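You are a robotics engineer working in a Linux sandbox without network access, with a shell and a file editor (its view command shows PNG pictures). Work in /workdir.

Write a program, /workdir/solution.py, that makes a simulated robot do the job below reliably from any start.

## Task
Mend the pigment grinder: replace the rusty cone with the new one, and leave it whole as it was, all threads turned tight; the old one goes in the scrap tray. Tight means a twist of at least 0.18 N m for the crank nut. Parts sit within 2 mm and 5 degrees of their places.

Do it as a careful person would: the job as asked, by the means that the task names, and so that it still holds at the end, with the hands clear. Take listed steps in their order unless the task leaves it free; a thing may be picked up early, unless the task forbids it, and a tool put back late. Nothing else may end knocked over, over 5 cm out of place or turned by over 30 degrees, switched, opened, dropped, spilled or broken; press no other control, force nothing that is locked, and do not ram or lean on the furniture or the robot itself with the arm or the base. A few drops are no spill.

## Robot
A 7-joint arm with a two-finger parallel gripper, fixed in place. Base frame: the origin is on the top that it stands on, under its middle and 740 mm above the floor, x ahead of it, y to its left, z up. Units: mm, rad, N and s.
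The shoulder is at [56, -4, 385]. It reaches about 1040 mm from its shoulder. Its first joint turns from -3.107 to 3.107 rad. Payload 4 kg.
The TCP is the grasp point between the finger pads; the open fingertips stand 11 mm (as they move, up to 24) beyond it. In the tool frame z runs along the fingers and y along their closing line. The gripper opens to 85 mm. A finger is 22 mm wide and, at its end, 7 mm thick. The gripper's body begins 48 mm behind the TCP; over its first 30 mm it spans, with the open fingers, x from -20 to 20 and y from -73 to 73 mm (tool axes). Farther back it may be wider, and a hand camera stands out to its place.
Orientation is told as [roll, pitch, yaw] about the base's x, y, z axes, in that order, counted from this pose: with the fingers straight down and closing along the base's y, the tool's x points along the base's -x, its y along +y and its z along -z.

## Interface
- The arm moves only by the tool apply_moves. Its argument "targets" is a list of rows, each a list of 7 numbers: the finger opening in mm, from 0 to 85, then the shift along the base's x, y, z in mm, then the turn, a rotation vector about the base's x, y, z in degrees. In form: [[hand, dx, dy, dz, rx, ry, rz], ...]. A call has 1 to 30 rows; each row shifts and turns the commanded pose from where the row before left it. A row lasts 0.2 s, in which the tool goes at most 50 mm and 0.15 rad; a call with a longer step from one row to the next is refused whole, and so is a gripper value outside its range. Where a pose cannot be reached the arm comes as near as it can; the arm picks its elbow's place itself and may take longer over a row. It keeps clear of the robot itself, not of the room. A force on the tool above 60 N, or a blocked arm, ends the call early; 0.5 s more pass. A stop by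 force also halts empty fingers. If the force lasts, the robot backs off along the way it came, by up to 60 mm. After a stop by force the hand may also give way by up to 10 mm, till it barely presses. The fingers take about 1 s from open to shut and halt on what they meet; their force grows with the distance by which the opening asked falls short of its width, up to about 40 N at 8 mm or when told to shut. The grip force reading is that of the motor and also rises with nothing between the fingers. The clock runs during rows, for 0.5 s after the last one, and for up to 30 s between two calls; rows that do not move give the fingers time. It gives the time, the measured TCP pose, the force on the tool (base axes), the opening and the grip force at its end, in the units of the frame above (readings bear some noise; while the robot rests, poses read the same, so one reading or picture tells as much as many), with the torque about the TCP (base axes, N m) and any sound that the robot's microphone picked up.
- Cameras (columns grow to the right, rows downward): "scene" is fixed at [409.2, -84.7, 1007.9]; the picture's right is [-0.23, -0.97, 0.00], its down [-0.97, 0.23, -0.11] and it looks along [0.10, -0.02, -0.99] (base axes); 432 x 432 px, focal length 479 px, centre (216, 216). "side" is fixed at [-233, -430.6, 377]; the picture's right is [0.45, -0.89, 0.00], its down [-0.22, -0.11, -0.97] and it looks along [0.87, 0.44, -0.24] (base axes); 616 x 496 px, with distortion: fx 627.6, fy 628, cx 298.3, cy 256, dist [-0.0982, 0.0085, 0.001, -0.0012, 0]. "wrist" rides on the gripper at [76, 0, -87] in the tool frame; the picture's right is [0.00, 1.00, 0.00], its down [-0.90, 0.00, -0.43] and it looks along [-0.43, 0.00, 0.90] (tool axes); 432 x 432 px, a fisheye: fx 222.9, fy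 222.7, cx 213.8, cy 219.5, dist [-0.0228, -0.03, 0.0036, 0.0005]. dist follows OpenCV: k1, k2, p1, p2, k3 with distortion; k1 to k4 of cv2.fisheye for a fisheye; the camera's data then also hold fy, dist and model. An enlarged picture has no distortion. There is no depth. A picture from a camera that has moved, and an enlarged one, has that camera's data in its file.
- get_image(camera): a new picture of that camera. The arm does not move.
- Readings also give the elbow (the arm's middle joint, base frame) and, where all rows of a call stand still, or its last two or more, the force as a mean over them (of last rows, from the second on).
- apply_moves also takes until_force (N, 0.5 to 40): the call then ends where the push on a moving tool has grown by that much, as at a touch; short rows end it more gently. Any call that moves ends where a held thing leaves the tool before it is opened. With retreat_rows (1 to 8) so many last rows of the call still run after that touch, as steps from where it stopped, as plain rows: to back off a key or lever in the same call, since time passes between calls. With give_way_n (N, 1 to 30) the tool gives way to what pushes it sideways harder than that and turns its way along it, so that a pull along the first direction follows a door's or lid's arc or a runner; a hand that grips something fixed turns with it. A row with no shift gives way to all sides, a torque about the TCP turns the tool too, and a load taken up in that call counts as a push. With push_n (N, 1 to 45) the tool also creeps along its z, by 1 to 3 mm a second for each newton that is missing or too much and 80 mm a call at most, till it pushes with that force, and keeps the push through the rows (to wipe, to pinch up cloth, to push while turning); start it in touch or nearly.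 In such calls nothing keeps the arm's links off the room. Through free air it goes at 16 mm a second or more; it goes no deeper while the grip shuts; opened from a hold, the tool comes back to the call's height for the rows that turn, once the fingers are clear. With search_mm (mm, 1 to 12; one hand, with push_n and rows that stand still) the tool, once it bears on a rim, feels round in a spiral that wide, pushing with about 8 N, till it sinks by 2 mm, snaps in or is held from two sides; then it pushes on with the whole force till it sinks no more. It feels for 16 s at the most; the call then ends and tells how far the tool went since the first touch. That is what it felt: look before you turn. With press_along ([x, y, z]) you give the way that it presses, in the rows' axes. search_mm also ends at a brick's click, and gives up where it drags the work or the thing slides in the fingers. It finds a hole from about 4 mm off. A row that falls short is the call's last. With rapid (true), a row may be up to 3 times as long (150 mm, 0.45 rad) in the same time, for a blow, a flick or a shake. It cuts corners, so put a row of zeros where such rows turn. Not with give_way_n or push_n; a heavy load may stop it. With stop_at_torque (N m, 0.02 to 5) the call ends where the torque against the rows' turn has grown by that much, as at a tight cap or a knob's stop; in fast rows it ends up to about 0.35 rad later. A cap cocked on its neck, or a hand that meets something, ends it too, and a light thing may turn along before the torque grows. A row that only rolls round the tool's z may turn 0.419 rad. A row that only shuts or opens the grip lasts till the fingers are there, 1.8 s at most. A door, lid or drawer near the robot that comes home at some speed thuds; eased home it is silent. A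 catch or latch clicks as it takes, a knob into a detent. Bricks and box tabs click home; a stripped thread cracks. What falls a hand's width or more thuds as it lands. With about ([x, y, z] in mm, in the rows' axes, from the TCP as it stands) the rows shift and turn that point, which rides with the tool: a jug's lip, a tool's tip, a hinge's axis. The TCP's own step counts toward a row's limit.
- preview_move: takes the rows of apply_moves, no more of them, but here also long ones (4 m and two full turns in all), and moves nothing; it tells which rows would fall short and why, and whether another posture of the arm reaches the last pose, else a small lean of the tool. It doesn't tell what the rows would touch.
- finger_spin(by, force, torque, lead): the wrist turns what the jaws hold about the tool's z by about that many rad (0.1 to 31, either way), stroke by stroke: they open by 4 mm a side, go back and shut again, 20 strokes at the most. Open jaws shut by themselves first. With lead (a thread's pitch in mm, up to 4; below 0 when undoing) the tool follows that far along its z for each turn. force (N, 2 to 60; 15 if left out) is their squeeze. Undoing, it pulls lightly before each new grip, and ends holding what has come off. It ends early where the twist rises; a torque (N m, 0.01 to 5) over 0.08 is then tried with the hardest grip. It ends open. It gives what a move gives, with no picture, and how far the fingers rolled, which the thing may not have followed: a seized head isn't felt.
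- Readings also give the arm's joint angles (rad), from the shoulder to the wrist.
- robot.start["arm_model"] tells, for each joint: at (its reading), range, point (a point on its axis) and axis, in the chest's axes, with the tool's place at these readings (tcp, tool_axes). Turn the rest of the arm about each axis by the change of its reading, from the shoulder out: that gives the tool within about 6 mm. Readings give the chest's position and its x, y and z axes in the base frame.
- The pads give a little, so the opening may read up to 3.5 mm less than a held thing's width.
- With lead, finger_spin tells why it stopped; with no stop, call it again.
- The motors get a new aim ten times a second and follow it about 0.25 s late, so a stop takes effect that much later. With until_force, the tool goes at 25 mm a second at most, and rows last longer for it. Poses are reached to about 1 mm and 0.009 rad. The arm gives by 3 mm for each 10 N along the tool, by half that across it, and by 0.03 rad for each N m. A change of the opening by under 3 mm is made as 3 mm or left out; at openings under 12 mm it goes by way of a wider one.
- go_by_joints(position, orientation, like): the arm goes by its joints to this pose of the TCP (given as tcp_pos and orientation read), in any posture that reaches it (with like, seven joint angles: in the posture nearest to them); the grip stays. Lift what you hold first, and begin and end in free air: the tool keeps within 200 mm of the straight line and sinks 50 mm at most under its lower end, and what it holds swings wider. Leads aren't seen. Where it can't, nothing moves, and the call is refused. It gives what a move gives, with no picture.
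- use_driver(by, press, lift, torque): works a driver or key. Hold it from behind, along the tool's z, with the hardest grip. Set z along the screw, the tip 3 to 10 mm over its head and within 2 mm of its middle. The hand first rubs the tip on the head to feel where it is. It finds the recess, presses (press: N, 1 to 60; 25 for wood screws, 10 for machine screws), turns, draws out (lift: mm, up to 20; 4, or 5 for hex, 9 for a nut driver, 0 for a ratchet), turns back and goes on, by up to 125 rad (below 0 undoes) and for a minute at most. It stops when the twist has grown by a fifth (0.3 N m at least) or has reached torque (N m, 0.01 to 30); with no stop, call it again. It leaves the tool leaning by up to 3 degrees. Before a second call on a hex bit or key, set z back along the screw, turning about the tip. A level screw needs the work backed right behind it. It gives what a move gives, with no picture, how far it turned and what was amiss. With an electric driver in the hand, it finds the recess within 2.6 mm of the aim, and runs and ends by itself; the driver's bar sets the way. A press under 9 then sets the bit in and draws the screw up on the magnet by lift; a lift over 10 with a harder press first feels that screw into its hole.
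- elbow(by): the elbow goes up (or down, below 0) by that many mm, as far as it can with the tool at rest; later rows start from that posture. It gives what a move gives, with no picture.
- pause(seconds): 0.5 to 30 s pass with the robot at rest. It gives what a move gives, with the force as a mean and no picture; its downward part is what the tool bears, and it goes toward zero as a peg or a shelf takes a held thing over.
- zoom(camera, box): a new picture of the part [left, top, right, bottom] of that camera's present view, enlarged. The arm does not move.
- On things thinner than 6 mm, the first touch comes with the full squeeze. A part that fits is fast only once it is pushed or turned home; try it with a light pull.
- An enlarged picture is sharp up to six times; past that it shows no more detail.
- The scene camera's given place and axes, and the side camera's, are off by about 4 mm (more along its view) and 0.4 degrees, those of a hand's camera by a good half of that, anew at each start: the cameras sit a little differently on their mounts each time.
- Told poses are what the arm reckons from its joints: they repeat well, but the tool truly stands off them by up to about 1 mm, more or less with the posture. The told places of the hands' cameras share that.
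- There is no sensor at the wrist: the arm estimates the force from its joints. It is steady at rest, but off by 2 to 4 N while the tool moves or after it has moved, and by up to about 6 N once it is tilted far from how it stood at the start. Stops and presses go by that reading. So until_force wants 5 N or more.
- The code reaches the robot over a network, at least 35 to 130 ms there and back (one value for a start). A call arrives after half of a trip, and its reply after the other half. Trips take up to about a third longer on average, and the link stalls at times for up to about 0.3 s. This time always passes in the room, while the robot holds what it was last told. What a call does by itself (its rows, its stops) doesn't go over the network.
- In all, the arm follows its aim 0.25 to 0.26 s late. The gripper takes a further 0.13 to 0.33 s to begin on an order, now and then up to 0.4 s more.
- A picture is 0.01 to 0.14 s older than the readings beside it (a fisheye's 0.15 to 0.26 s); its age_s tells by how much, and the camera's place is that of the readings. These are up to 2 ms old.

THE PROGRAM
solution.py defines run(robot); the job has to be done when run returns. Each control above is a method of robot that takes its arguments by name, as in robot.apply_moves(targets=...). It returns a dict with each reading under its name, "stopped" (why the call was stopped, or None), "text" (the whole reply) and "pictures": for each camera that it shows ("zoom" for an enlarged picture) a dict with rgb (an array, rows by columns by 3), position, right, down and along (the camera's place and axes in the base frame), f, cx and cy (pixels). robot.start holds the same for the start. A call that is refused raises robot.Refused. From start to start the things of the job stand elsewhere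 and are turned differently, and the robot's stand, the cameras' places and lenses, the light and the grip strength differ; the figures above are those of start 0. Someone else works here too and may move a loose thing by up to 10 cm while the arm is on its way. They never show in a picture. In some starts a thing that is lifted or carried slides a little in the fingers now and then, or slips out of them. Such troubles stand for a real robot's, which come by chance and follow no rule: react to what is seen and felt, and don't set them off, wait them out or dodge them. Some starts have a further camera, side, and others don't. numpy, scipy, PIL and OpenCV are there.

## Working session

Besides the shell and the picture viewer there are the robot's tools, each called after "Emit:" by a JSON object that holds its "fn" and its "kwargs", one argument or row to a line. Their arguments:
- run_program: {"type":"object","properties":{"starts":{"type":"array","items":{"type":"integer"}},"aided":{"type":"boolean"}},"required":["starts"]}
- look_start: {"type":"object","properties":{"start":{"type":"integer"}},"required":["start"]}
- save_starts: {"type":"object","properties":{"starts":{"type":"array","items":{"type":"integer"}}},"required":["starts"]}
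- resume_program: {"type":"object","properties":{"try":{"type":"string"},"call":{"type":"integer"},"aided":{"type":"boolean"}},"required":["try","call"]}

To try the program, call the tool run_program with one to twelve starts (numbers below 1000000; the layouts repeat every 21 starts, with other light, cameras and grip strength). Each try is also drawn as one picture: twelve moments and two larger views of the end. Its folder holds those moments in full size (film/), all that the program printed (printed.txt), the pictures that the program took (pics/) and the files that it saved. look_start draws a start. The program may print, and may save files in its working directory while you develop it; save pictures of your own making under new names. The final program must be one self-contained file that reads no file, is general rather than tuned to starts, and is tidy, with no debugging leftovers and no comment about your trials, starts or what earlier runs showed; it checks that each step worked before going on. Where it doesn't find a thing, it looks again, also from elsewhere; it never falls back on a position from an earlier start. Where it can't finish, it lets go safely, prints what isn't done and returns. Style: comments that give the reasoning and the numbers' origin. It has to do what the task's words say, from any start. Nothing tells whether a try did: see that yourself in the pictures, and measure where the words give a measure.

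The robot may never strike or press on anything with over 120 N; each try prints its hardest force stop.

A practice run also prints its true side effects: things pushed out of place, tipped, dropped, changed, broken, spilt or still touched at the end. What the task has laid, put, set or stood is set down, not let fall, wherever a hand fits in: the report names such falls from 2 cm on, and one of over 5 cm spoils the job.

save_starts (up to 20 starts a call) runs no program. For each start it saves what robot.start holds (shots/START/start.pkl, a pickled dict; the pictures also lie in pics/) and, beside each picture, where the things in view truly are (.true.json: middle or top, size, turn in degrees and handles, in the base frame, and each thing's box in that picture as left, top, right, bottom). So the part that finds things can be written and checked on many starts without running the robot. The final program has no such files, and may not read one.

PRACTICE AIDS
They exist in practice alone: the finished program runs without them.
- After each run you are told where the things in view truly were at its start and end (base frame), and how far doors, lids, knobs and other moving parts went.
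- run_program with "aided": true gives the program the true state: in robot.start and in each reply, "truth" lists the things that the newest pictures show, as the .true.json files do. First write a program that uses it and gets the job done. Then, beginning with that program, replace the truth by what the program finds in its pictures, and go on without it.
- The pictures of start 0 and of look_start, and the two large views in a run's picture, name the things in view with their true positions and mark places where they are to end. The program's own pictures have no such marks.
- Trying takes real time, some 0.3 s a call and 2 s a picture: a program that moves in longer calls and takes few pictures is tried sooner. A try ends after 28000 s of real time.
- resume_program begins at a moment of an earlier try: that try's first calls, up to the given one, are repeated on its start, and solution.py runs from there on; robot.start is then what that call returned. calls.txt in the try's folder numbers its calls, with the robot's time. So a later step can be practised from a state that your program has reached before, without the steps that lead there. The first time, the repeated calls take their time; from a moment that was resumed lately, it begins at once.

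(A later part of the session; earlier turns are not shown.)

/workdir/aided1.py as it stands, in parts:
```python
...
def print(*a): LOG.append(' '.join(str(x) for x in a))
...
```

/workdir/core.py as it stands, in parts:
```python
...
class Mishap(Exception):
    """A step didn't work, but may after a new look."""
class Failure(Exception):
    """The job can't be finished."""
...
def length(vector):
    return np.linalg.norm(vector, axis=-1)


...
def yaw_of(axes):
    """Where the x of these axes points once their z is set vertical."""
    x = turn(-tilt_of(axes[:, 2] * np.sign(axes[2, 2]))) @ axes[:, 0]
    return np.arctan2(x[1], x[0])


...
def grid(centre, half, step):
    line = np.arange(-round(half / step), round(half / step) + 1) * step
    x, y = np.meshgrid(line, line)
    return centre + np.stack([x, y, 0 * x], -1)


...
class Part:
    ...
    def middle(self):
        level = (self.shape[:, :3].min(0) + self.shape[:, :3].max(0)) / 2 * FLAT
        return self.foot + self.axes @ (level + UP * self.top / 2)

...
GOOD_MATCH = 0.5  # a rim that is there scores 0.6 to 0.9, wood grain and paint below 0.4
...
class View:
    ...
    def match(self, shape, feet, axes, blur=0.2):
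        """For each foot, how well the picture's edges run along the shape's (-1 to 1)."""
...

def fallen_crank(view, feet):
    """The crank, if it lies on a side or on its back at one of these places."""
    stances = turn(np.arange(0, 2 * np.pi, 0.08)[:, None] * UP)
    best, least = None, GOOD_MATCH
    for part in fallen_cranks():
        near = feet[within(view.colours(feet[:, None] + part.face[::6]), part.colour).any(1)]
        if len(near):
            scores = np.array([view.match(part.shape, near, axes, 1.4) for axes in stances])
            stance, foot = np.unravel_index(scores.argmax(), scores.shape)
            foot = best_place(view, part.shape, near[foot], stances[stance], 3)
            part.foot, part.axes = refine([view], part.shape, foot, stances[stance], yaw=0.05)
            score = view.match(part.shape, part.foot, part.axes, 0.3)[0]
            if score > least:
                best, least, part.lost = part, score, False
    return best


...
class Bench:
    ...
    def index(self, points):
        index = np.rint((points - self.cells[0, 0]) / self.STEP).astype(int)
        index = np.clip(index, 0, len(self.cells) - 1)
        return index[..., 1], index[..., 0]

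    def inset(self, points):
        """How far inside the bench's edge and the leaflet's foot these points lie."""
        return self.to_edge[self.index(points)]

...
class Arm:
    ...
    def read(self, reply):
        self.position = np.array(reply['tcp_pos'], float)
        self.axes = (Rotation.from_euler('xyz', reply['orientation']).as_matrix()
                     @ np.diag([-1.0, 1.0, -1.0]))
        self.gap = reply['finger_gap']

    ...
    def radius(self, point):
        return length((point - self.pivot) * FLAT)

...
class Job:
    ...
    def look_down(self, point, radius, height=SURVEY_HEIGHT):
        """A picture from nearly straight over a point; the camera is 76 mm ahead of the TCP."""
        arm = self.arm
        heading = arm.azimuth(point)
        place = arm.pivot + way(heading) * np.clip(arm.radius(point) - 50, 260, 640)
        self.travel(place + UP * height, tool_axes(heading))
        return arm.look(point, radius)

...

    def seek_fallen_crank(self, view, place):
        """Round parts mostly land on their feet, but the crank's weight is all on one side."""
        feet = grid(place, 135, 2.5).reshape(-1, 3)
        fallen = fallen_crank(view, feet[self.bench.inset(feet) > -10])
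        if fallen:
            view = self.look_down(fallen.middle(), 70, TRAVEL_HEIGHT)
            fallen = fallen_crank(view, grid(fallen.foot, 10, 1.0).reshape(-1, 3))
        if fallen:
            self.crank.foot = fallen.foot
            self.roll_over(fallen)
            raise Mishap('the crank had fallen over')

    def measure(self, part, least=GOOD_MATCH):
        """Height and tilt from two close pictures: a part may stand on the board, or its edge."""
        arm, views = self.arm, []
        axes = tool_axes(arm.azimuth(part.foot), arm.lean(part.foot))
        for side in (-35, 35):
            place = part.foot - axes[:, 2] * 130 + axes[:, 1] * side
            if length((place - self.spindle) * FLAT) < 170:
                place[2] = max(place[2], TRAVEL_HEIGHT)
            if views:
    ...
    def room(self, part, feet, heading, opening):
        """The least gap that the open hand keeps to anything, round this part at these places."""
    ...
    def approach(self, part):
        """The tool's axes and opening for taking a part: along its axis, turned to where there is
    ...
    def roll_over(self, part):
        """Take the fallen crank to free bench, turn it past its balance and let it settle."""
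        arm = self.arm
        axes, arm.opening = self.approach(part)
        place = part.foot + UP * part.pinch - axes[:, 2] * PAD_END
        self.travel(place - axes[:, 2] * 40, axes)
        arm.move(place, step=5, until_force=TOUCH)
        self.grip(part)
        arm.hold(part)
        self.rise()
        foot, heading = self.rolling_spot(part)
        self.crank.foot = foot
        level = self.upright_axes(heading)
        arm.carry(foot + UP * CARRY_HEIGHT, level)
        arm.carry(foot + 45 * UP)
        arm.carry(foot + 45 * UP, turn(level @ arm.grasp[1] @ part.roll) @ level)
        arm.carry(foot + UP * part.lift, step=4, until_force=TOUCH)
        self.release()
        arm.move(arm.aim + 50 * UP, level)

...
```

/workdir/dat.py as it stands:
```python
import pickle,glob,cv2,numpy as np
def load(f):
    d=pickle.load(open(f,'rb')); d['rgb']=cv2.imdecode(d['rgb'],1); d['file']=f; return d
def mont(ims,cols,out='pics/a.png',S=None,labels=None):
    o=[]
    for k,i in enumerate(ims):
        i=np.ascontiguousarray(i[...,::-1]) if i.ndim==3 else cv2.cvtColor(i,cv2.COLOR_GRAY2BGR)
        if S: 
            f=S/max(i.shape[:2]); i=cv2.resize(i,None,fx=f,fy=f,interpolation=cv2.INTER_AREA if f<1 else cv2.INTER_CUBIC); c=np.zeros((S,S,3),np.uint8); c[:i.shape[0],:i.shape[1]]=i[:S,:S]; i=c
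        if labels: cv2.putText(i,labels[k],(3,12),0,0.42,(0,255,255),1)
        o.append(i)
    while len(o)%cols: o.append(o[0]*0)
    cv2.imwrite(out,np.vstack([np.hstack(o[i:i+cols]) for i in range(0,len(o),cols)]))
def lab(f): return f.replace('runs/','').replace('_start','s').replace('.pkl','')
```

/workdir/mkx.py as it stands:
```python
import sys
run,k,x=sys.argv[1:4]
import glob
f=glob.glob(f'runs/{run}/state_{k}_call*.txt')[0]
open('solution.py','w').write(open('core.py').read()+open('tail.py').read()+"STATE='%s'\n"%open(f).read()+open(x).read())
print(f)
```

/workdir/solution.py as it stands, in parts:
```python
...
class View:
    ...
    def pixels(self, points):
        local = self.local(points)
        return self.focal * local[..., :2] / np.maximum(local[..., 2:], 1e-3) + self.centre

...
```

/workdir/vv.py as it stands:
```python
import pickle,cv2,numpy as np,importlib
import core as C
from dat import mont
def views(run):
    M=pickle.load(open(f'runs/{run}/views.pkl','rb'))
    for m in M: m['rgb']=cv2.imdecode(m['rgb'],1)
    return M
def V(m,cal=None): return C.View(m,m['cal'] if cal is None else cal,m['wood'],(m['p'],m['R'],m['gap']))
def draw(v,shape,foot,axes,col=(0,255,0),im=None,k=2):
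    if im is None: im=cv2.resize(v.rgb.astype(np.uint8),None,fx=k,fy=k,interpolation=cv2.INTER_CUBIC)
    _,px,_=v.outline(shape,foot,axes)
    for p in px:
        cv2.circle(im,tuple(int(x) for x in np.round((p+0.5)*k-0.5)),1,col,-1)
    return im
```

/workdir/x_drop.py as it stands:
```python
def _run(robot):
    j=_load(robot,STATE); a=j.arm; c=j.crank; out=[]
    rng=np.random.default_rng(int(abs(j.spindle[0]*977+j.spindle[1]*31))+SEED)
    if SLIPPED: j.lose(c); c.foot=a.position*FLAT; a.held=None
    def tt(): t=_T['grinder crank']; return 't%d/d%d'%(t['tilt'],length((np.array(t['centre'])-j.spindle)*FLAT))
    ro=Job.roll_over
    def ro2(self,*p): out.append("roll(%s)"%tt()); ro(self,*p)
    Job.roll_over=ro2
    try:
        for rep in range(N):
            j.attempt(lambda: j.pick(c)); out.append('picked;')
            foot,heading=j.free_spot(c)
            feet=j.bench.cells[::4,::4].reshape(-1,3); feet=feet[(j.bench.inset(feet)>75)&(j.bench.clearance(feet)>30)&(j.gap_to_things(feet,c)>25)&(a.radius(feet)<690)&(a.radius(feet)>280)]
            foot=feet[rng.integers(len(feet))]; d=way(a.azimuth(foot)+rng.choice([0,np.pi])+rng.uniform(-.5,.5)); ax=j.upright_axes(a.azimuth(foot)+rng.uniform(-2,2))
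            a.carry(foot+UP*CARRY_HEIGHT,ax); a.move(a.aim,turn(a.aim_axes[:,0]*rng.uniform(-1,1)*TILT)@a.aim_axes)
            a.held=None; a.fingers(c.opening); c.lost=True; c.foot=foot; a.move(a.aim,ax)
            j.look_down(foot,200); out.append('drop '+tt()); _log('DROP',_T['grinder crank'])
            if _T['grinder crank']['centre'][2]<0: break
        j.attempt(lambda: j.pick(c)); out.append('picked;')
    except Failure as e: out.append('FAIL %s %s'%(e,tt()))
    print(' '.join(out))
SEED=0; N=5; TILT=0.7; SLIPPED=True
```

```bash
cd /workdir && grep -v "^ *[0-9]* *\.c" runs/030_start43/log.txt | cut -c1-200 | head -80; ls runs/030_start43
```

```text
  204 > find crank
  206  !! MOVED grinder crank (614.00 -185.00 164.00) -19.00 -> (580.00 -139.00 15.00) -55.00 0
  214  measure crank True v2 0.85 [563.3 -115.2 1.7] R(0.0,0.0,y-55.3) err[0.1 -0.2 1.7] ttilt 0 tyaw -55.0
  220 sight crank True v3 0.78 [563.4 -116.2 1.7] R(0.0,0.0,y-54.0) err[0.2 -1.2 1.7] ttilt 0 tyaw -55.0
  222 sight crank True v4 0.70 [563.6 -116.0 1.7] R(0.0,0.0,y-54.0) err[0.5 -1.0 1.7] ttilt 0 tyaw -55.0
  225 sight crank True v5 0.61 [563.8 -116.6 1.7] R(0.0,0.0,y-53.7) err[0.6 -1.6 1.7] ttilt 0 tyaw -55.0
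  226 sight crank True v6 0.61 [563.8 -116.8 1.7] R(0.0,0.0,y-54.0) err[1.0 -1.5 1.7] ttilt 0 tyaw -54.0
  226 hold crank [0.1 -0.5 25.4] gap 22.40
  229 free_spot crank ([585.6 -176.3 0.0] -0.32)
  235 !! MOVED grinder crank (714.00 61.00 162.00) -64.00 -> (640.00 115.00 18.00) 2.00 4
  242 DROP {'name': 'grinder crank', 'centre': [640.0, 115.0, 18.0], 'size': [81.0, 23.0, 30.0], 'yaw': 2.0, 'tilt': 4, 'foot_top_z': [0.0, 35.0]}
  242 > find crank
  243  > seek_fallen_crank v8 [705.6 87.7 0.0]
  254   !! MOVED grinder crank (640.00 115.00 18.00) 2.00 -> (641.00 120.00 18.00) -4.00 4
  254   !! MOVED grinder leaflet (423.00 132.00 133.00) 0.00 -> (424.00 136.00 133.00) 1.00 0
  260  > seek_fallen_crank v10 [756.1 205.2 0.0]
  276  > seek_fallen_crank v11 [568.0 -12.0 0.0]
  302  > seek_fallen_crank v12 [745.1 -85.2 0.0]
  312  > seek_fallen_crank v13 [834.6 63.7 0.0]
  325  > seek_fallen_crank v14 [714.6 318.7 0.0]
  352  > seek_fallen_crank v16 [581.2 -181.5 0.0]
  366  > seek_fallen_crank v17 [385.5 -42.4 0.0]
  402  > seek_fallen_crank v19 [759.6 -213.8 0.0]
  416  > seek_fallen_crank v21 [392.1 -191.3 0.0]
  434  > seek_fallen_crank v22 [198.1 -10.2 0.0]
  467   !! MOVED grinder leaflet (424.00 136.00 133.00) 1.00 -> (423.00 144.00 133.00) -1.00 0
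  472  > seek_fallen_crank v24 [205.4 -175.7 0.0]
  500  > seek_fallen_crank v25 [101.1 123.7 0.0]
  515  > seek_fallen_crank v26 [43.0 -169.5 0.0]
  548  > seek_fallen_crank v27 [705.6 87.7 0.0]
  574  > seek_fallen_crank v29 [756.1 205.2 0.0]
  591  > seek_fallen_crank v30 [568.0 -12.0 0.0]
  622  > seek_fallen_crank v32 [745.1 -85.2 0.0]
  634  > seek_fallen_crank v33 [834.6 63.7 0.0]
  646  > seek_fallen_crank v34 [714.6 318.7 0.0]
  667  > seek_fallen_crank v35 [581.2 -181.5 0.0]
  681  > seek_fallen_crank v36 [385.5 -42.4 0.0]
  709  > seek_fallen_crank v37 [759.6 -213.8 0.0]
  726  > seek_fallen_crank v39 [392.1 -191.3 0.0]
  746  > seek_fallen_crank v40 [198.1 -10.2 0.0]
  780   !! MOVED grinder crank (640.00 122.00 18.00) -7.00 -> (642.00 135.00 18.00) -24.00 4
  780   !! MOVED grinder leaflet (423.00 145.00 133.00) -1.00 -> (424.00 156.00 133.00) 0.00 0
  786  > seek_fallen_crank v42 [205.4 -175.7 0.0]
  811  > seek_fallen_crank v43 [101.1 123.7 0.0]
  827  > seek_fallen_crank v44 [43.0 -169.5 0.0]
  827  !! Failure the crank is nowhere to be seen standing
  827 END cpu 504.12 tray [663.6 -55.2 0.0] crank angle 31.40 {'pigment grinder': ([460.0, -146.0, 65.0], 31.0, 0), 'grinder crank': ([642.0, 135.0, 18.0], -24.0, 4)}
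calls.txt
film
film.png
log.txt
pics
printed.txt
solution.py
state_0_call0.txt
state_1_call25.txt
views.pkl
```

View /workdir/runs/030_start43/film.png

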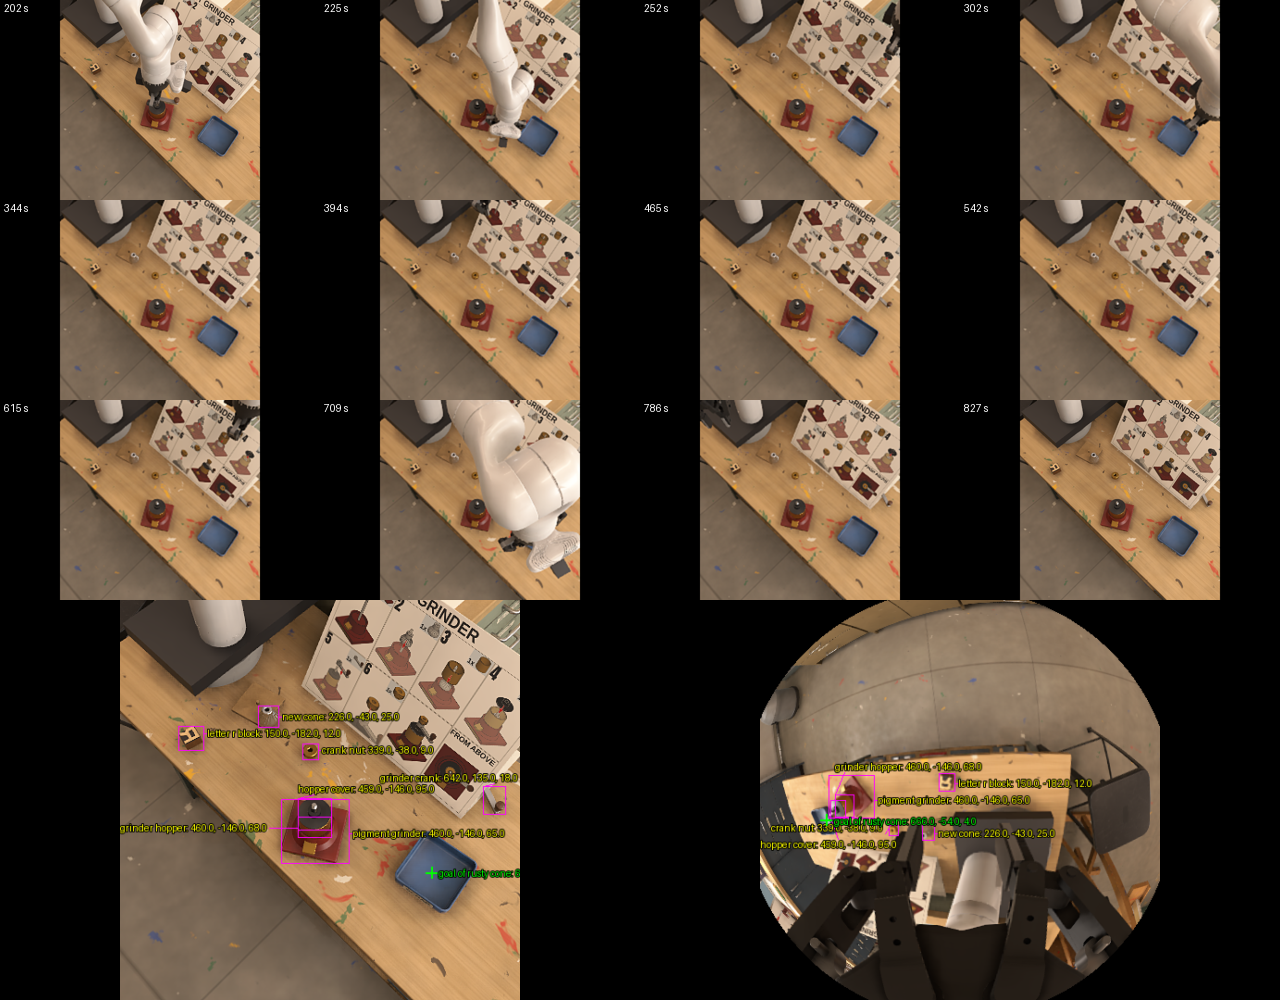

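```bash
cd /workdir && cat > q12.py <<'EOF'
from vv import *
M=views('030_start43')
for k,m in enumerate(M): print(k,m['tag'],np.round(m['p']),np.round(m['point']),round(m['clock']),m['truth']['grinder leaflet']['centre'])
print(M[7]['truth']['grinder leaflet'])
ks=[7,8,9,10,22,23,40,41]
mont([M[k]['rgb'] for k in ks],4,'pics/a.png',S=450,labels=[str(k) for k in ks])
EOF
python q12.py; grep -n "" runs/030_start43/log.txt | sed -n 10,22p | cut -c1-220
```

```text
0 find.pick [ 538. -160.  340.] [ 585. -175.    0.] 208 [423.0, 132.0, 133.0]
1 measure.find [572. -82. 185.] [ 581. -139.   18.] 212 [423.0, 132.0, 133.0]
2 measure.find [ 555. -150.  185.] [ 581. -139.   18.] 214 [423.0, 132.0, 133.0]
3 sight.pick [ 563. -115.   90.] [ 580. -139.   17.] 220 [423.0, 132.0, 133.0]
4 sight.pick [ 564. -116.   62.] [ 581. -140.   17.] 222 [423.0, 132.0, 133.0]
5 sight.pick [ 563. -117.   27.] [ 581. -140.   17.] 225 [423.0, 132.0, 133.0]
6 sight.take_up [ 563. -117.   27.] [ 581. -140.   17.] 226 [423.0, 132.0, 133.0]
7 _run.run [655.  80. 339.] [706.  88.   0.] 242 [423.0, 132.0, 133.0]
8 find.pick [655.  80. 339.] [706.  88.   0.] 243 [423.0, 132.0, 133.0]
9 seek_fallen_crank.find [589. 103. 184.] [639. 113.  15.] 254 [424.0, 136.0, 133.0]
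10 find.pick [673. 180. 339.] [756. 205.   0.] 260 [424.0, 136.0, 133.0]
11 find.pick [517. -12. 339.] [568. -12.   0.] 276 [424.0, 136.0, 133.0]
12 find.pick [694. -80. 339.] [745. -85.   0.] 302 [424.0, 136.0, 133.0]
13 find.pick [697.  52. 340.] [835.  64.   0.] 312 [424.0, 136.0, 133.0]
14 find.pick [634. 279. 339.] [715. 319.   0.] 325 [424.0, 136.0, 133.0]
15 seek_fallen_crank.find [542. 391. 184.] [582. 424.  15.] 345 [424.0, 136.0, 133.0]
16 find.pick [ 533. -166.  339.] [ 581. -181.    0.] 352 [424.0, 136.0, 133.0]
17 find.pick [335. -37. 339.] [385. -42.   0.] 366 [424.0, 136.0, 133.0]
18 seek_fallen_crank.find [334.  37. 184.] [385.  45.  15.] 395 [424.0, 136.0, 133.0]
19 find.pick [ 671. -188.  339.] [ 760. -214.    0.] 402 [424.0, 136.0, 133.0]
20 seek_fallen_crank.find [ 634. -104.  184.] [ 684. -112.   15.] 411 [424.0, 136.0, 133.0]
21 find.pick [ 348. -168.  339.] [ 392. -191.    0.] 416 [424.0, 136.0, 133.0]
22 find.pick [319. -20. 340.] [198. -10.   0.] 434 [424.0, 136.0, 133.0]
23 seek_fallen_crank.find [294. 110. 185.] [207.  69.  15.] 467 [423.0, 144.0, 133.0]
24 find.pick [ 225. -202.  340.] [ 205. -176.    0.] 472 [423.0, 144.0, 133.0]
25 find.pick [141. 246. 339.] [101. 124.   0.] 500 [423.0, 144.0, 133.0]
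26 find.pick [  33. -259.  340.] [  43. -170.    0.] 515 [423.0, 144.0, 133.0]
27 find.pick [655.  80. 379.] [706.  88.   0.] 548 [423.0, 144.0, 133.0]
28 seek_fallen_crank.find [588. 108. 185.] [637. 120.  15.] 569 [423.0, 145.0, 133.0]
29 find.pick [673. 180. 379.] [756. 205.   0.] 574 [423.0, 145.0, 133.0]
30 find.pick [517. -12. 379.] [568. -12.   0.] 591 [423.0, 145.0, 133.0]
31 seek_fallen_crank.find [540.  80. 184.] [591.  90.  15.] 617 [423.0, 145.0, 133.0]
32 find.pick [694. -80. 379.] [745. -85.   0.] 622 [423.0, 145.0, 133.0]
33 find.pick [697.  51. 379.] [835.  64.   0.] 634 [423.0, 145.0, 133.0]
34 find.pick [634. 279. 379.] [715. 319.   0.] 646 [423.0, 145.0, 133.0]
35 find.pick [ 533. -167.  379.] [ 581. -181.    0.] 667 [423.0, 145.0, 133.0]
36 find.pick [334. -37. 379.] [385. -42.   0.] 681 [423.0, 145.0, 133.0]
37 find.pick [ 672. -189.  380.] [ 760. -214.    0.] 709 [423.0, 145.0, 133.0]
38 seek_fallen_crank.find [ 635. -104.  184.] [ 685. -111.   15.] 719 [423.0, 145.0, 133.0]
39 find.pick [ 348. -168.  380.] [ 392. -191.    0.] 726 [423.0, 145.0, 133.0]
40 find.pick [318. -21. 379.] [198. -10.   0.] 746 [423.0, 145.0, 133.0]
41 seek_fallen_crank.find [283. 129. 185.] [205.  84.  15.] 780 [424.0, 156.0, 133.0]
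42 find.pick [ 225. -202.  380.] [ 205. -176.    0.] 786 [424.0, 156.0, 133.0]
43 find.pick [141. 245. 379.] [101. 124.   0.] 811 [424.0, 156.0, 133.0]
44 find.pick [  33. -260.  379.] [  43. -170.    0.] 827 [424.0, 156.0, 133.0]
{'name': 'grinder leaflet', 'centre': [423.0, 132.0, 133.0], 'size': [420.0, 193.0, 265.0], 'yaw': 0.0, 'tilt': 0, 'foot_top_z': [0.0, 265.0]}
10:  226 sight crank True v6 0.61 [563.8 -116.8 1.7] R(0.0,0.0,y-54.0) err[1.0 -1.5 1.7] ttilt 0 tyaw -54.0
11:  226 hold crank [0.1 -0.5 25.4] gap 22.40
12:  229 free_spot crank ([585.6 -176.3 0.0] -0.32)
13:  233 .c20 4  (704.60 87.40 175.20) F (-1.00 0.40 -0.10) tz 0.10 gap 22.40 out of reach, approached as far as the arm can: row 3 (row 3: joint 4 at its end (1 is at the shoulder); short
14:  235 !! MOVED grinder crank (714.00 61.00 162.00) -64.00 -> (640.00 115.00 18.00) 2.00 4
15:  235 .c21 1  (704.50 86.50 175.20) F (-1.00 0.40 0.40) tz 0.20 gap 46.50 heard: thud
16:  242 DROP {'name': 'grinder crank', 'centre': [640.0, 115.0, 18.0], 'size': [81.0, 23.0, 30.0], 'yaw': 2.0, 'tilt': 4, 'foot_top_z': [0.0, 35.0]}
17:  242 > find crank
18:  243  > seek_fallen_crank v8 [705.6 87.7 0.0]
19:  254   !! MOVED grinder crank (640.00 115.00 18.00) 2.00 -> (641.00 120.00 18.00) -4.00 4
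20:  254   !! MOVED grinder leaflet (423.00 132.00 133.00) 0.00 -> (424.00 136.00 133.00) 1.00 0
21:  260  > seek_fallen_crank v10 [756.1 205.2 0.0]
22:  276  > seek_fallen_crank v11 [568.0 -12.0 0.0]
```

View /workdir/pics/a.png

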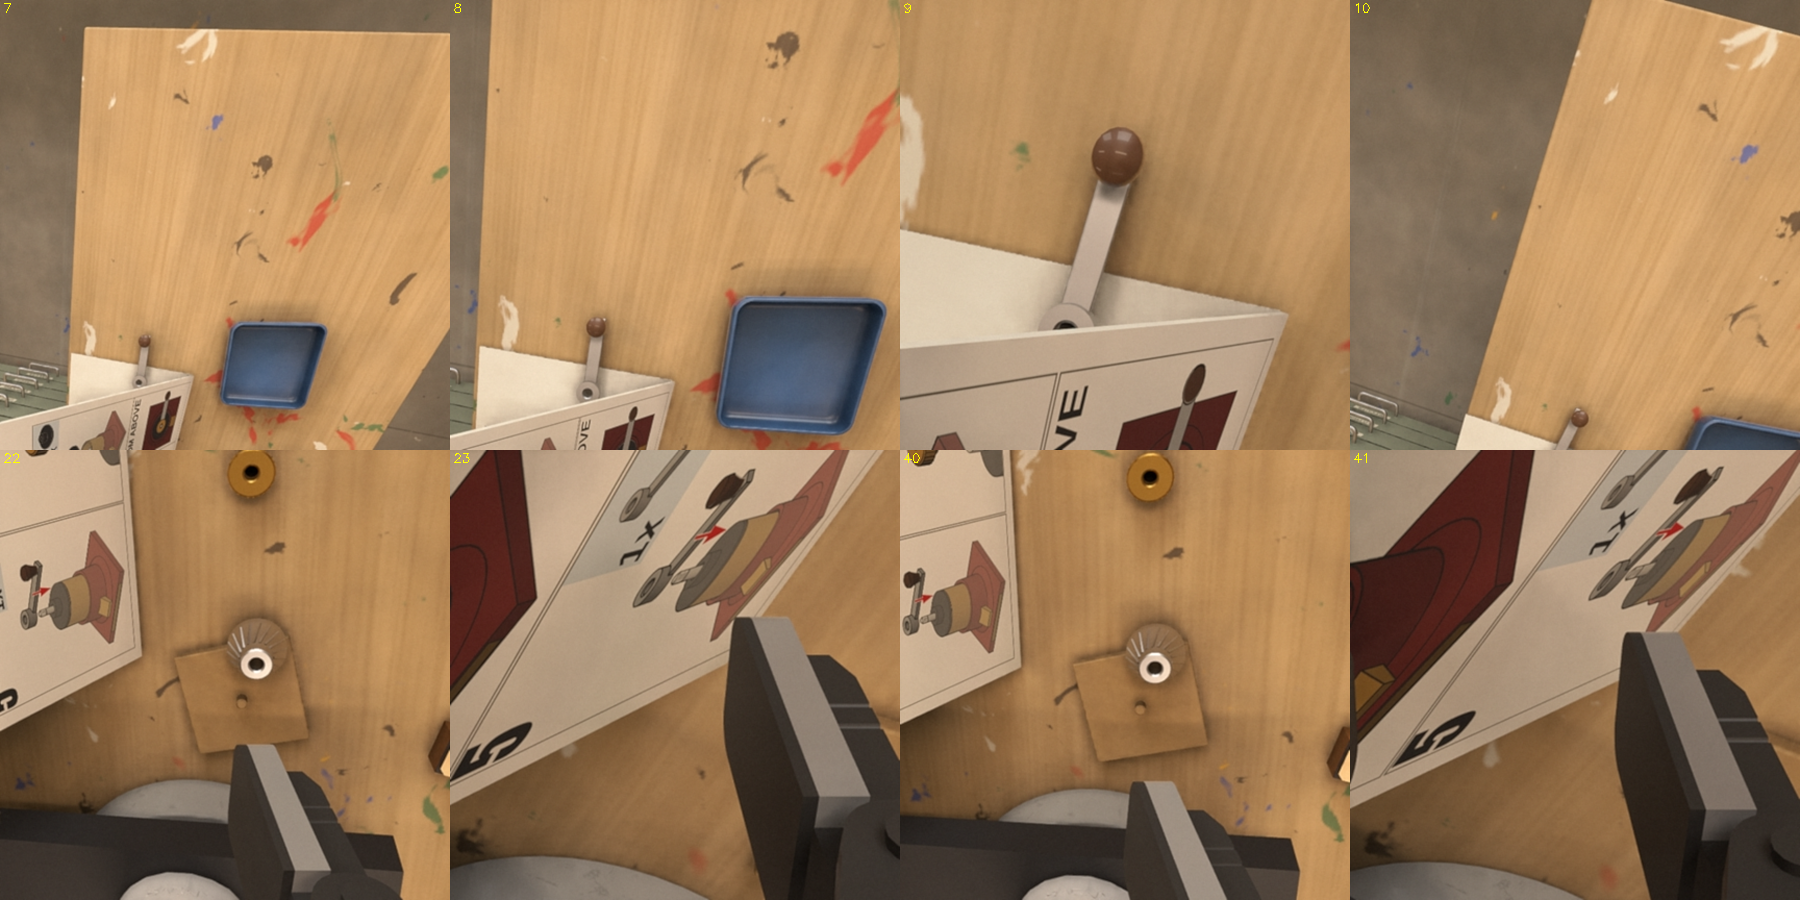

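```bash
cd /workdir && python - <<'EOF'
s=open('core.py').read()
old=s[s.index("    def seek_fallen_crank(self, view, place):"):s.index("    def measure(self, part, least=GOOD_MATCH):")]
new='''    def seek_fallen_crank(self, view, place):
        """Round parts mostly land on their feet, but the crank's weight is all on one side."""
        feet = grid(place, 135, 2.5).reshape(-1, 3)
        fallen = fallen_crank(view, feet[self.bench.inset(feet) > 10], GOOD_MATCH)
        if fallen:  # the leaflet shows a crank too, so the closer look stays above its height
            view = self.look_down(fallen.middle(), 70)
            fallen = fallen_crank(view, grid(fallen.foot, 10, 1.0).reshape(-1, 3), GOOD_MATCH + 0.1)
        if fallen:
            self.crank.foot = fallen.foot
            self.roll_over(fallen)
            raise Mishap('the crank had fallen over')

'''
s=s.replace(old,new)
s=s.replace('''def fallen_crank(view, feet):
    """The crank, if it lies on a side or on its back at one of these places."""''','''def fallen_crank(view, feet, least):
    """The crank, if it lies on a side or on its back at one of these places."""''')
s=s.replace("    best, least = None, GOOD_MATCH\n","    best = None\n")
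s=s.replace('''        axes, arm.opening = self.approach(part)
        place = part.foot''','''        axes, arm.opening = self.approach(part)
        if self.room(part, part.foot, yaw_of(axes), arm.opening) < -20:  # the gaps have margins
            raise Failure("the crank lies where the hand can't get at it")
        place = part.foot''')
open('core.py','w').write(s)
x=open('x_drop.py').read()
x=x.replace("(j.bench.inset(feet)>75)","(j.bench.inset(feet)>85)&(length(feet-j.spindle)<260)").replace("a.radius(feet)<690","a.radius(feet)<650")
x=x.replace("SEED=0; N=5; TILT=0.7","SEED=0; N=6; TILT=0.9")
open('x_drop.py','w').write(x)
EOF
cat > q13.py <<'EOF'
from vv import *
# false-positive scores of the fallen-crank search on views that hold no fallen crank
M=views('030_start43')
for k in (9,15,18,20,23,28,31,38,41):
    p=C.fallen_crank(V(M[k]),C.grid(M[k]['point']*C.FLAT,40,2.).reshape(-1,3),0.2)
    print(k,p and V(M[k]).match(p.shape,p.foot,p.axes,0.3).round(2))
EOF
python q13.py; python mkx.py 022_start43 2 x_drop.py && python -c "import solution"
```

```text
9 [0.39]
15 [0.27]
18 [0.42]
20 [0.33]
23 [0.39]
28 [0.45]
31 [0.34]
38 [0.3]
41 [0.3]
runs/022_start43/state_2_call106.txt
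```

Emit:
{"fn": "resume_program", "kwargs": {
  "try": "022_start43",
  "call": 121,
  "aided": true
}}

```text
start 43: the program ran to its end; ended at 668 s after 69 calls; force stops 0; side effects: none; picture: runs/031_start43/film.png
truly, at the start (base frame, mm): pigment grinder middle [459.0, -146.0, 65.0], turned 31.0 degrees; new cone middle [226.0, -43.0, 25.0], turned 154.0 degrees; grinder hopper middle [459.0, -146.0, 68.0], turned 31.0 degrees; hopper cover middle [459.0, -146.0, 95.0], turned 31.0 degrees; grinder crank middle [484.0, -131.0, 121.0], turned 31.0 degrees; crank nut middle [459.0, -146.0, 128.0], turned 31.0 degrees; scrap top [666.0, -54.0, 4.0], turned 8.0 degrees; letter r block middle [150.0, -182.0, 12.0], turned -14.0 degrees
truly, at the end (base frame, mm): pigment grinder middle [460.0, -146.0, 65.0], turned 31.0 degrees; new cone middle [226.0, -43.0, 25.0], turned 154.0 degrees; grinder hopper middle [460.0, -146.0, 68.0], turned 31.0 degrees; hopper cover middle [459.0, -146.0, 95.0], turned 31.0 degrees; grinder crank middle [534.0, -151.0, 11.0], turned -96.0 degrees; crank nut middle [339.0, -38.0, 9.0], turned 58.0 degrees; scrap top [666.0, -54.0, 4.0], turned 8.0 degrees; grinder leaflet middle [423.0, 132.0, 133.0], turned 0.0 degrees; spares board middle [185.0, -34.0, 9.0], turned 13.0 degrees; letter r block middle [150.0, -182.0, 12.0], turned -14.0 degrees
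truly, parts that move: white flat box right lid wing turns from 90 (shut) to 0 (open) degrees: 0 at the start, 0 to 0 on the way, 0 at the end; white flat box right back ear turns from 90 (shut) to 0 (open) degrees: 0 at the start, 0 to 0 on the way, 0 at the end; white flat box right side turns from 90 (shut) to 0 (open) degrees: 0 at the start, 0 to 0 on the way, 0 at the end
FAIL the crank is nowhere to be seen standing t129/d74
mishaps: [' MOVED grinder crank (614.00 -185.00 164.00) -19.00 -> (534.', ' Failure the crank is nowhere to be seen standing']
```

```bash
cd /workdir && cp core_v5.py solution.py && cat > q12.py <<'EOF'
from vv import *
M=views('031_start43')
for k,m in enumerate(M[:8]): print(k,m['tag'],np.round(m['p']),np.round(m['point']),round(m['clock']))
print(M[1]['truth']['grinder crank'])
v=V(M[0]); px=v.pixels(np.array([534.,-151,11])); print(px)
x,y=px.astype(int); crop=M[0]['rgb'][max(0,y-90):y+90,max(0,x-90):x+90]
mont([M[0]['rgb'],crop,M[1]['rgb']],3,'pics/a.png',S=600)
EOF
python q12.py
```

```text
0 find.pick [ 537. -160.  341.] [ 585. -175.    0.] 208
1 find.pick [ 374. -116.  340.] [ 421. -133.    0.] 224
2 find.pick [ 689. -120.  340.] [ 752. -132.    0.] 245
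3 find.pick [543.   4. 340.] [593.   5.   0.] 254
4 seek_fallen_crank.find [640. -92. 340.] [690. -99.  15.] 274
5 find.pick [360.   2. 340.] [410.   3.   0.] 277
6 find.pick [698.  46. 340.] [770.  52.   0.] 301
7 find.pick [ 266. -159.  340.] [ 245. -143.    0.] 312
{'name': 'grinder crank', 'centre': [534.0, -151.0, 11.0], 'size': [81.0, 23.0, 30.0], 'yaw': -96.0, 'tilt': 129, 'foot_top_z': [-11.0, 33.0]}
[208.35602368 333.3380381 ]
```

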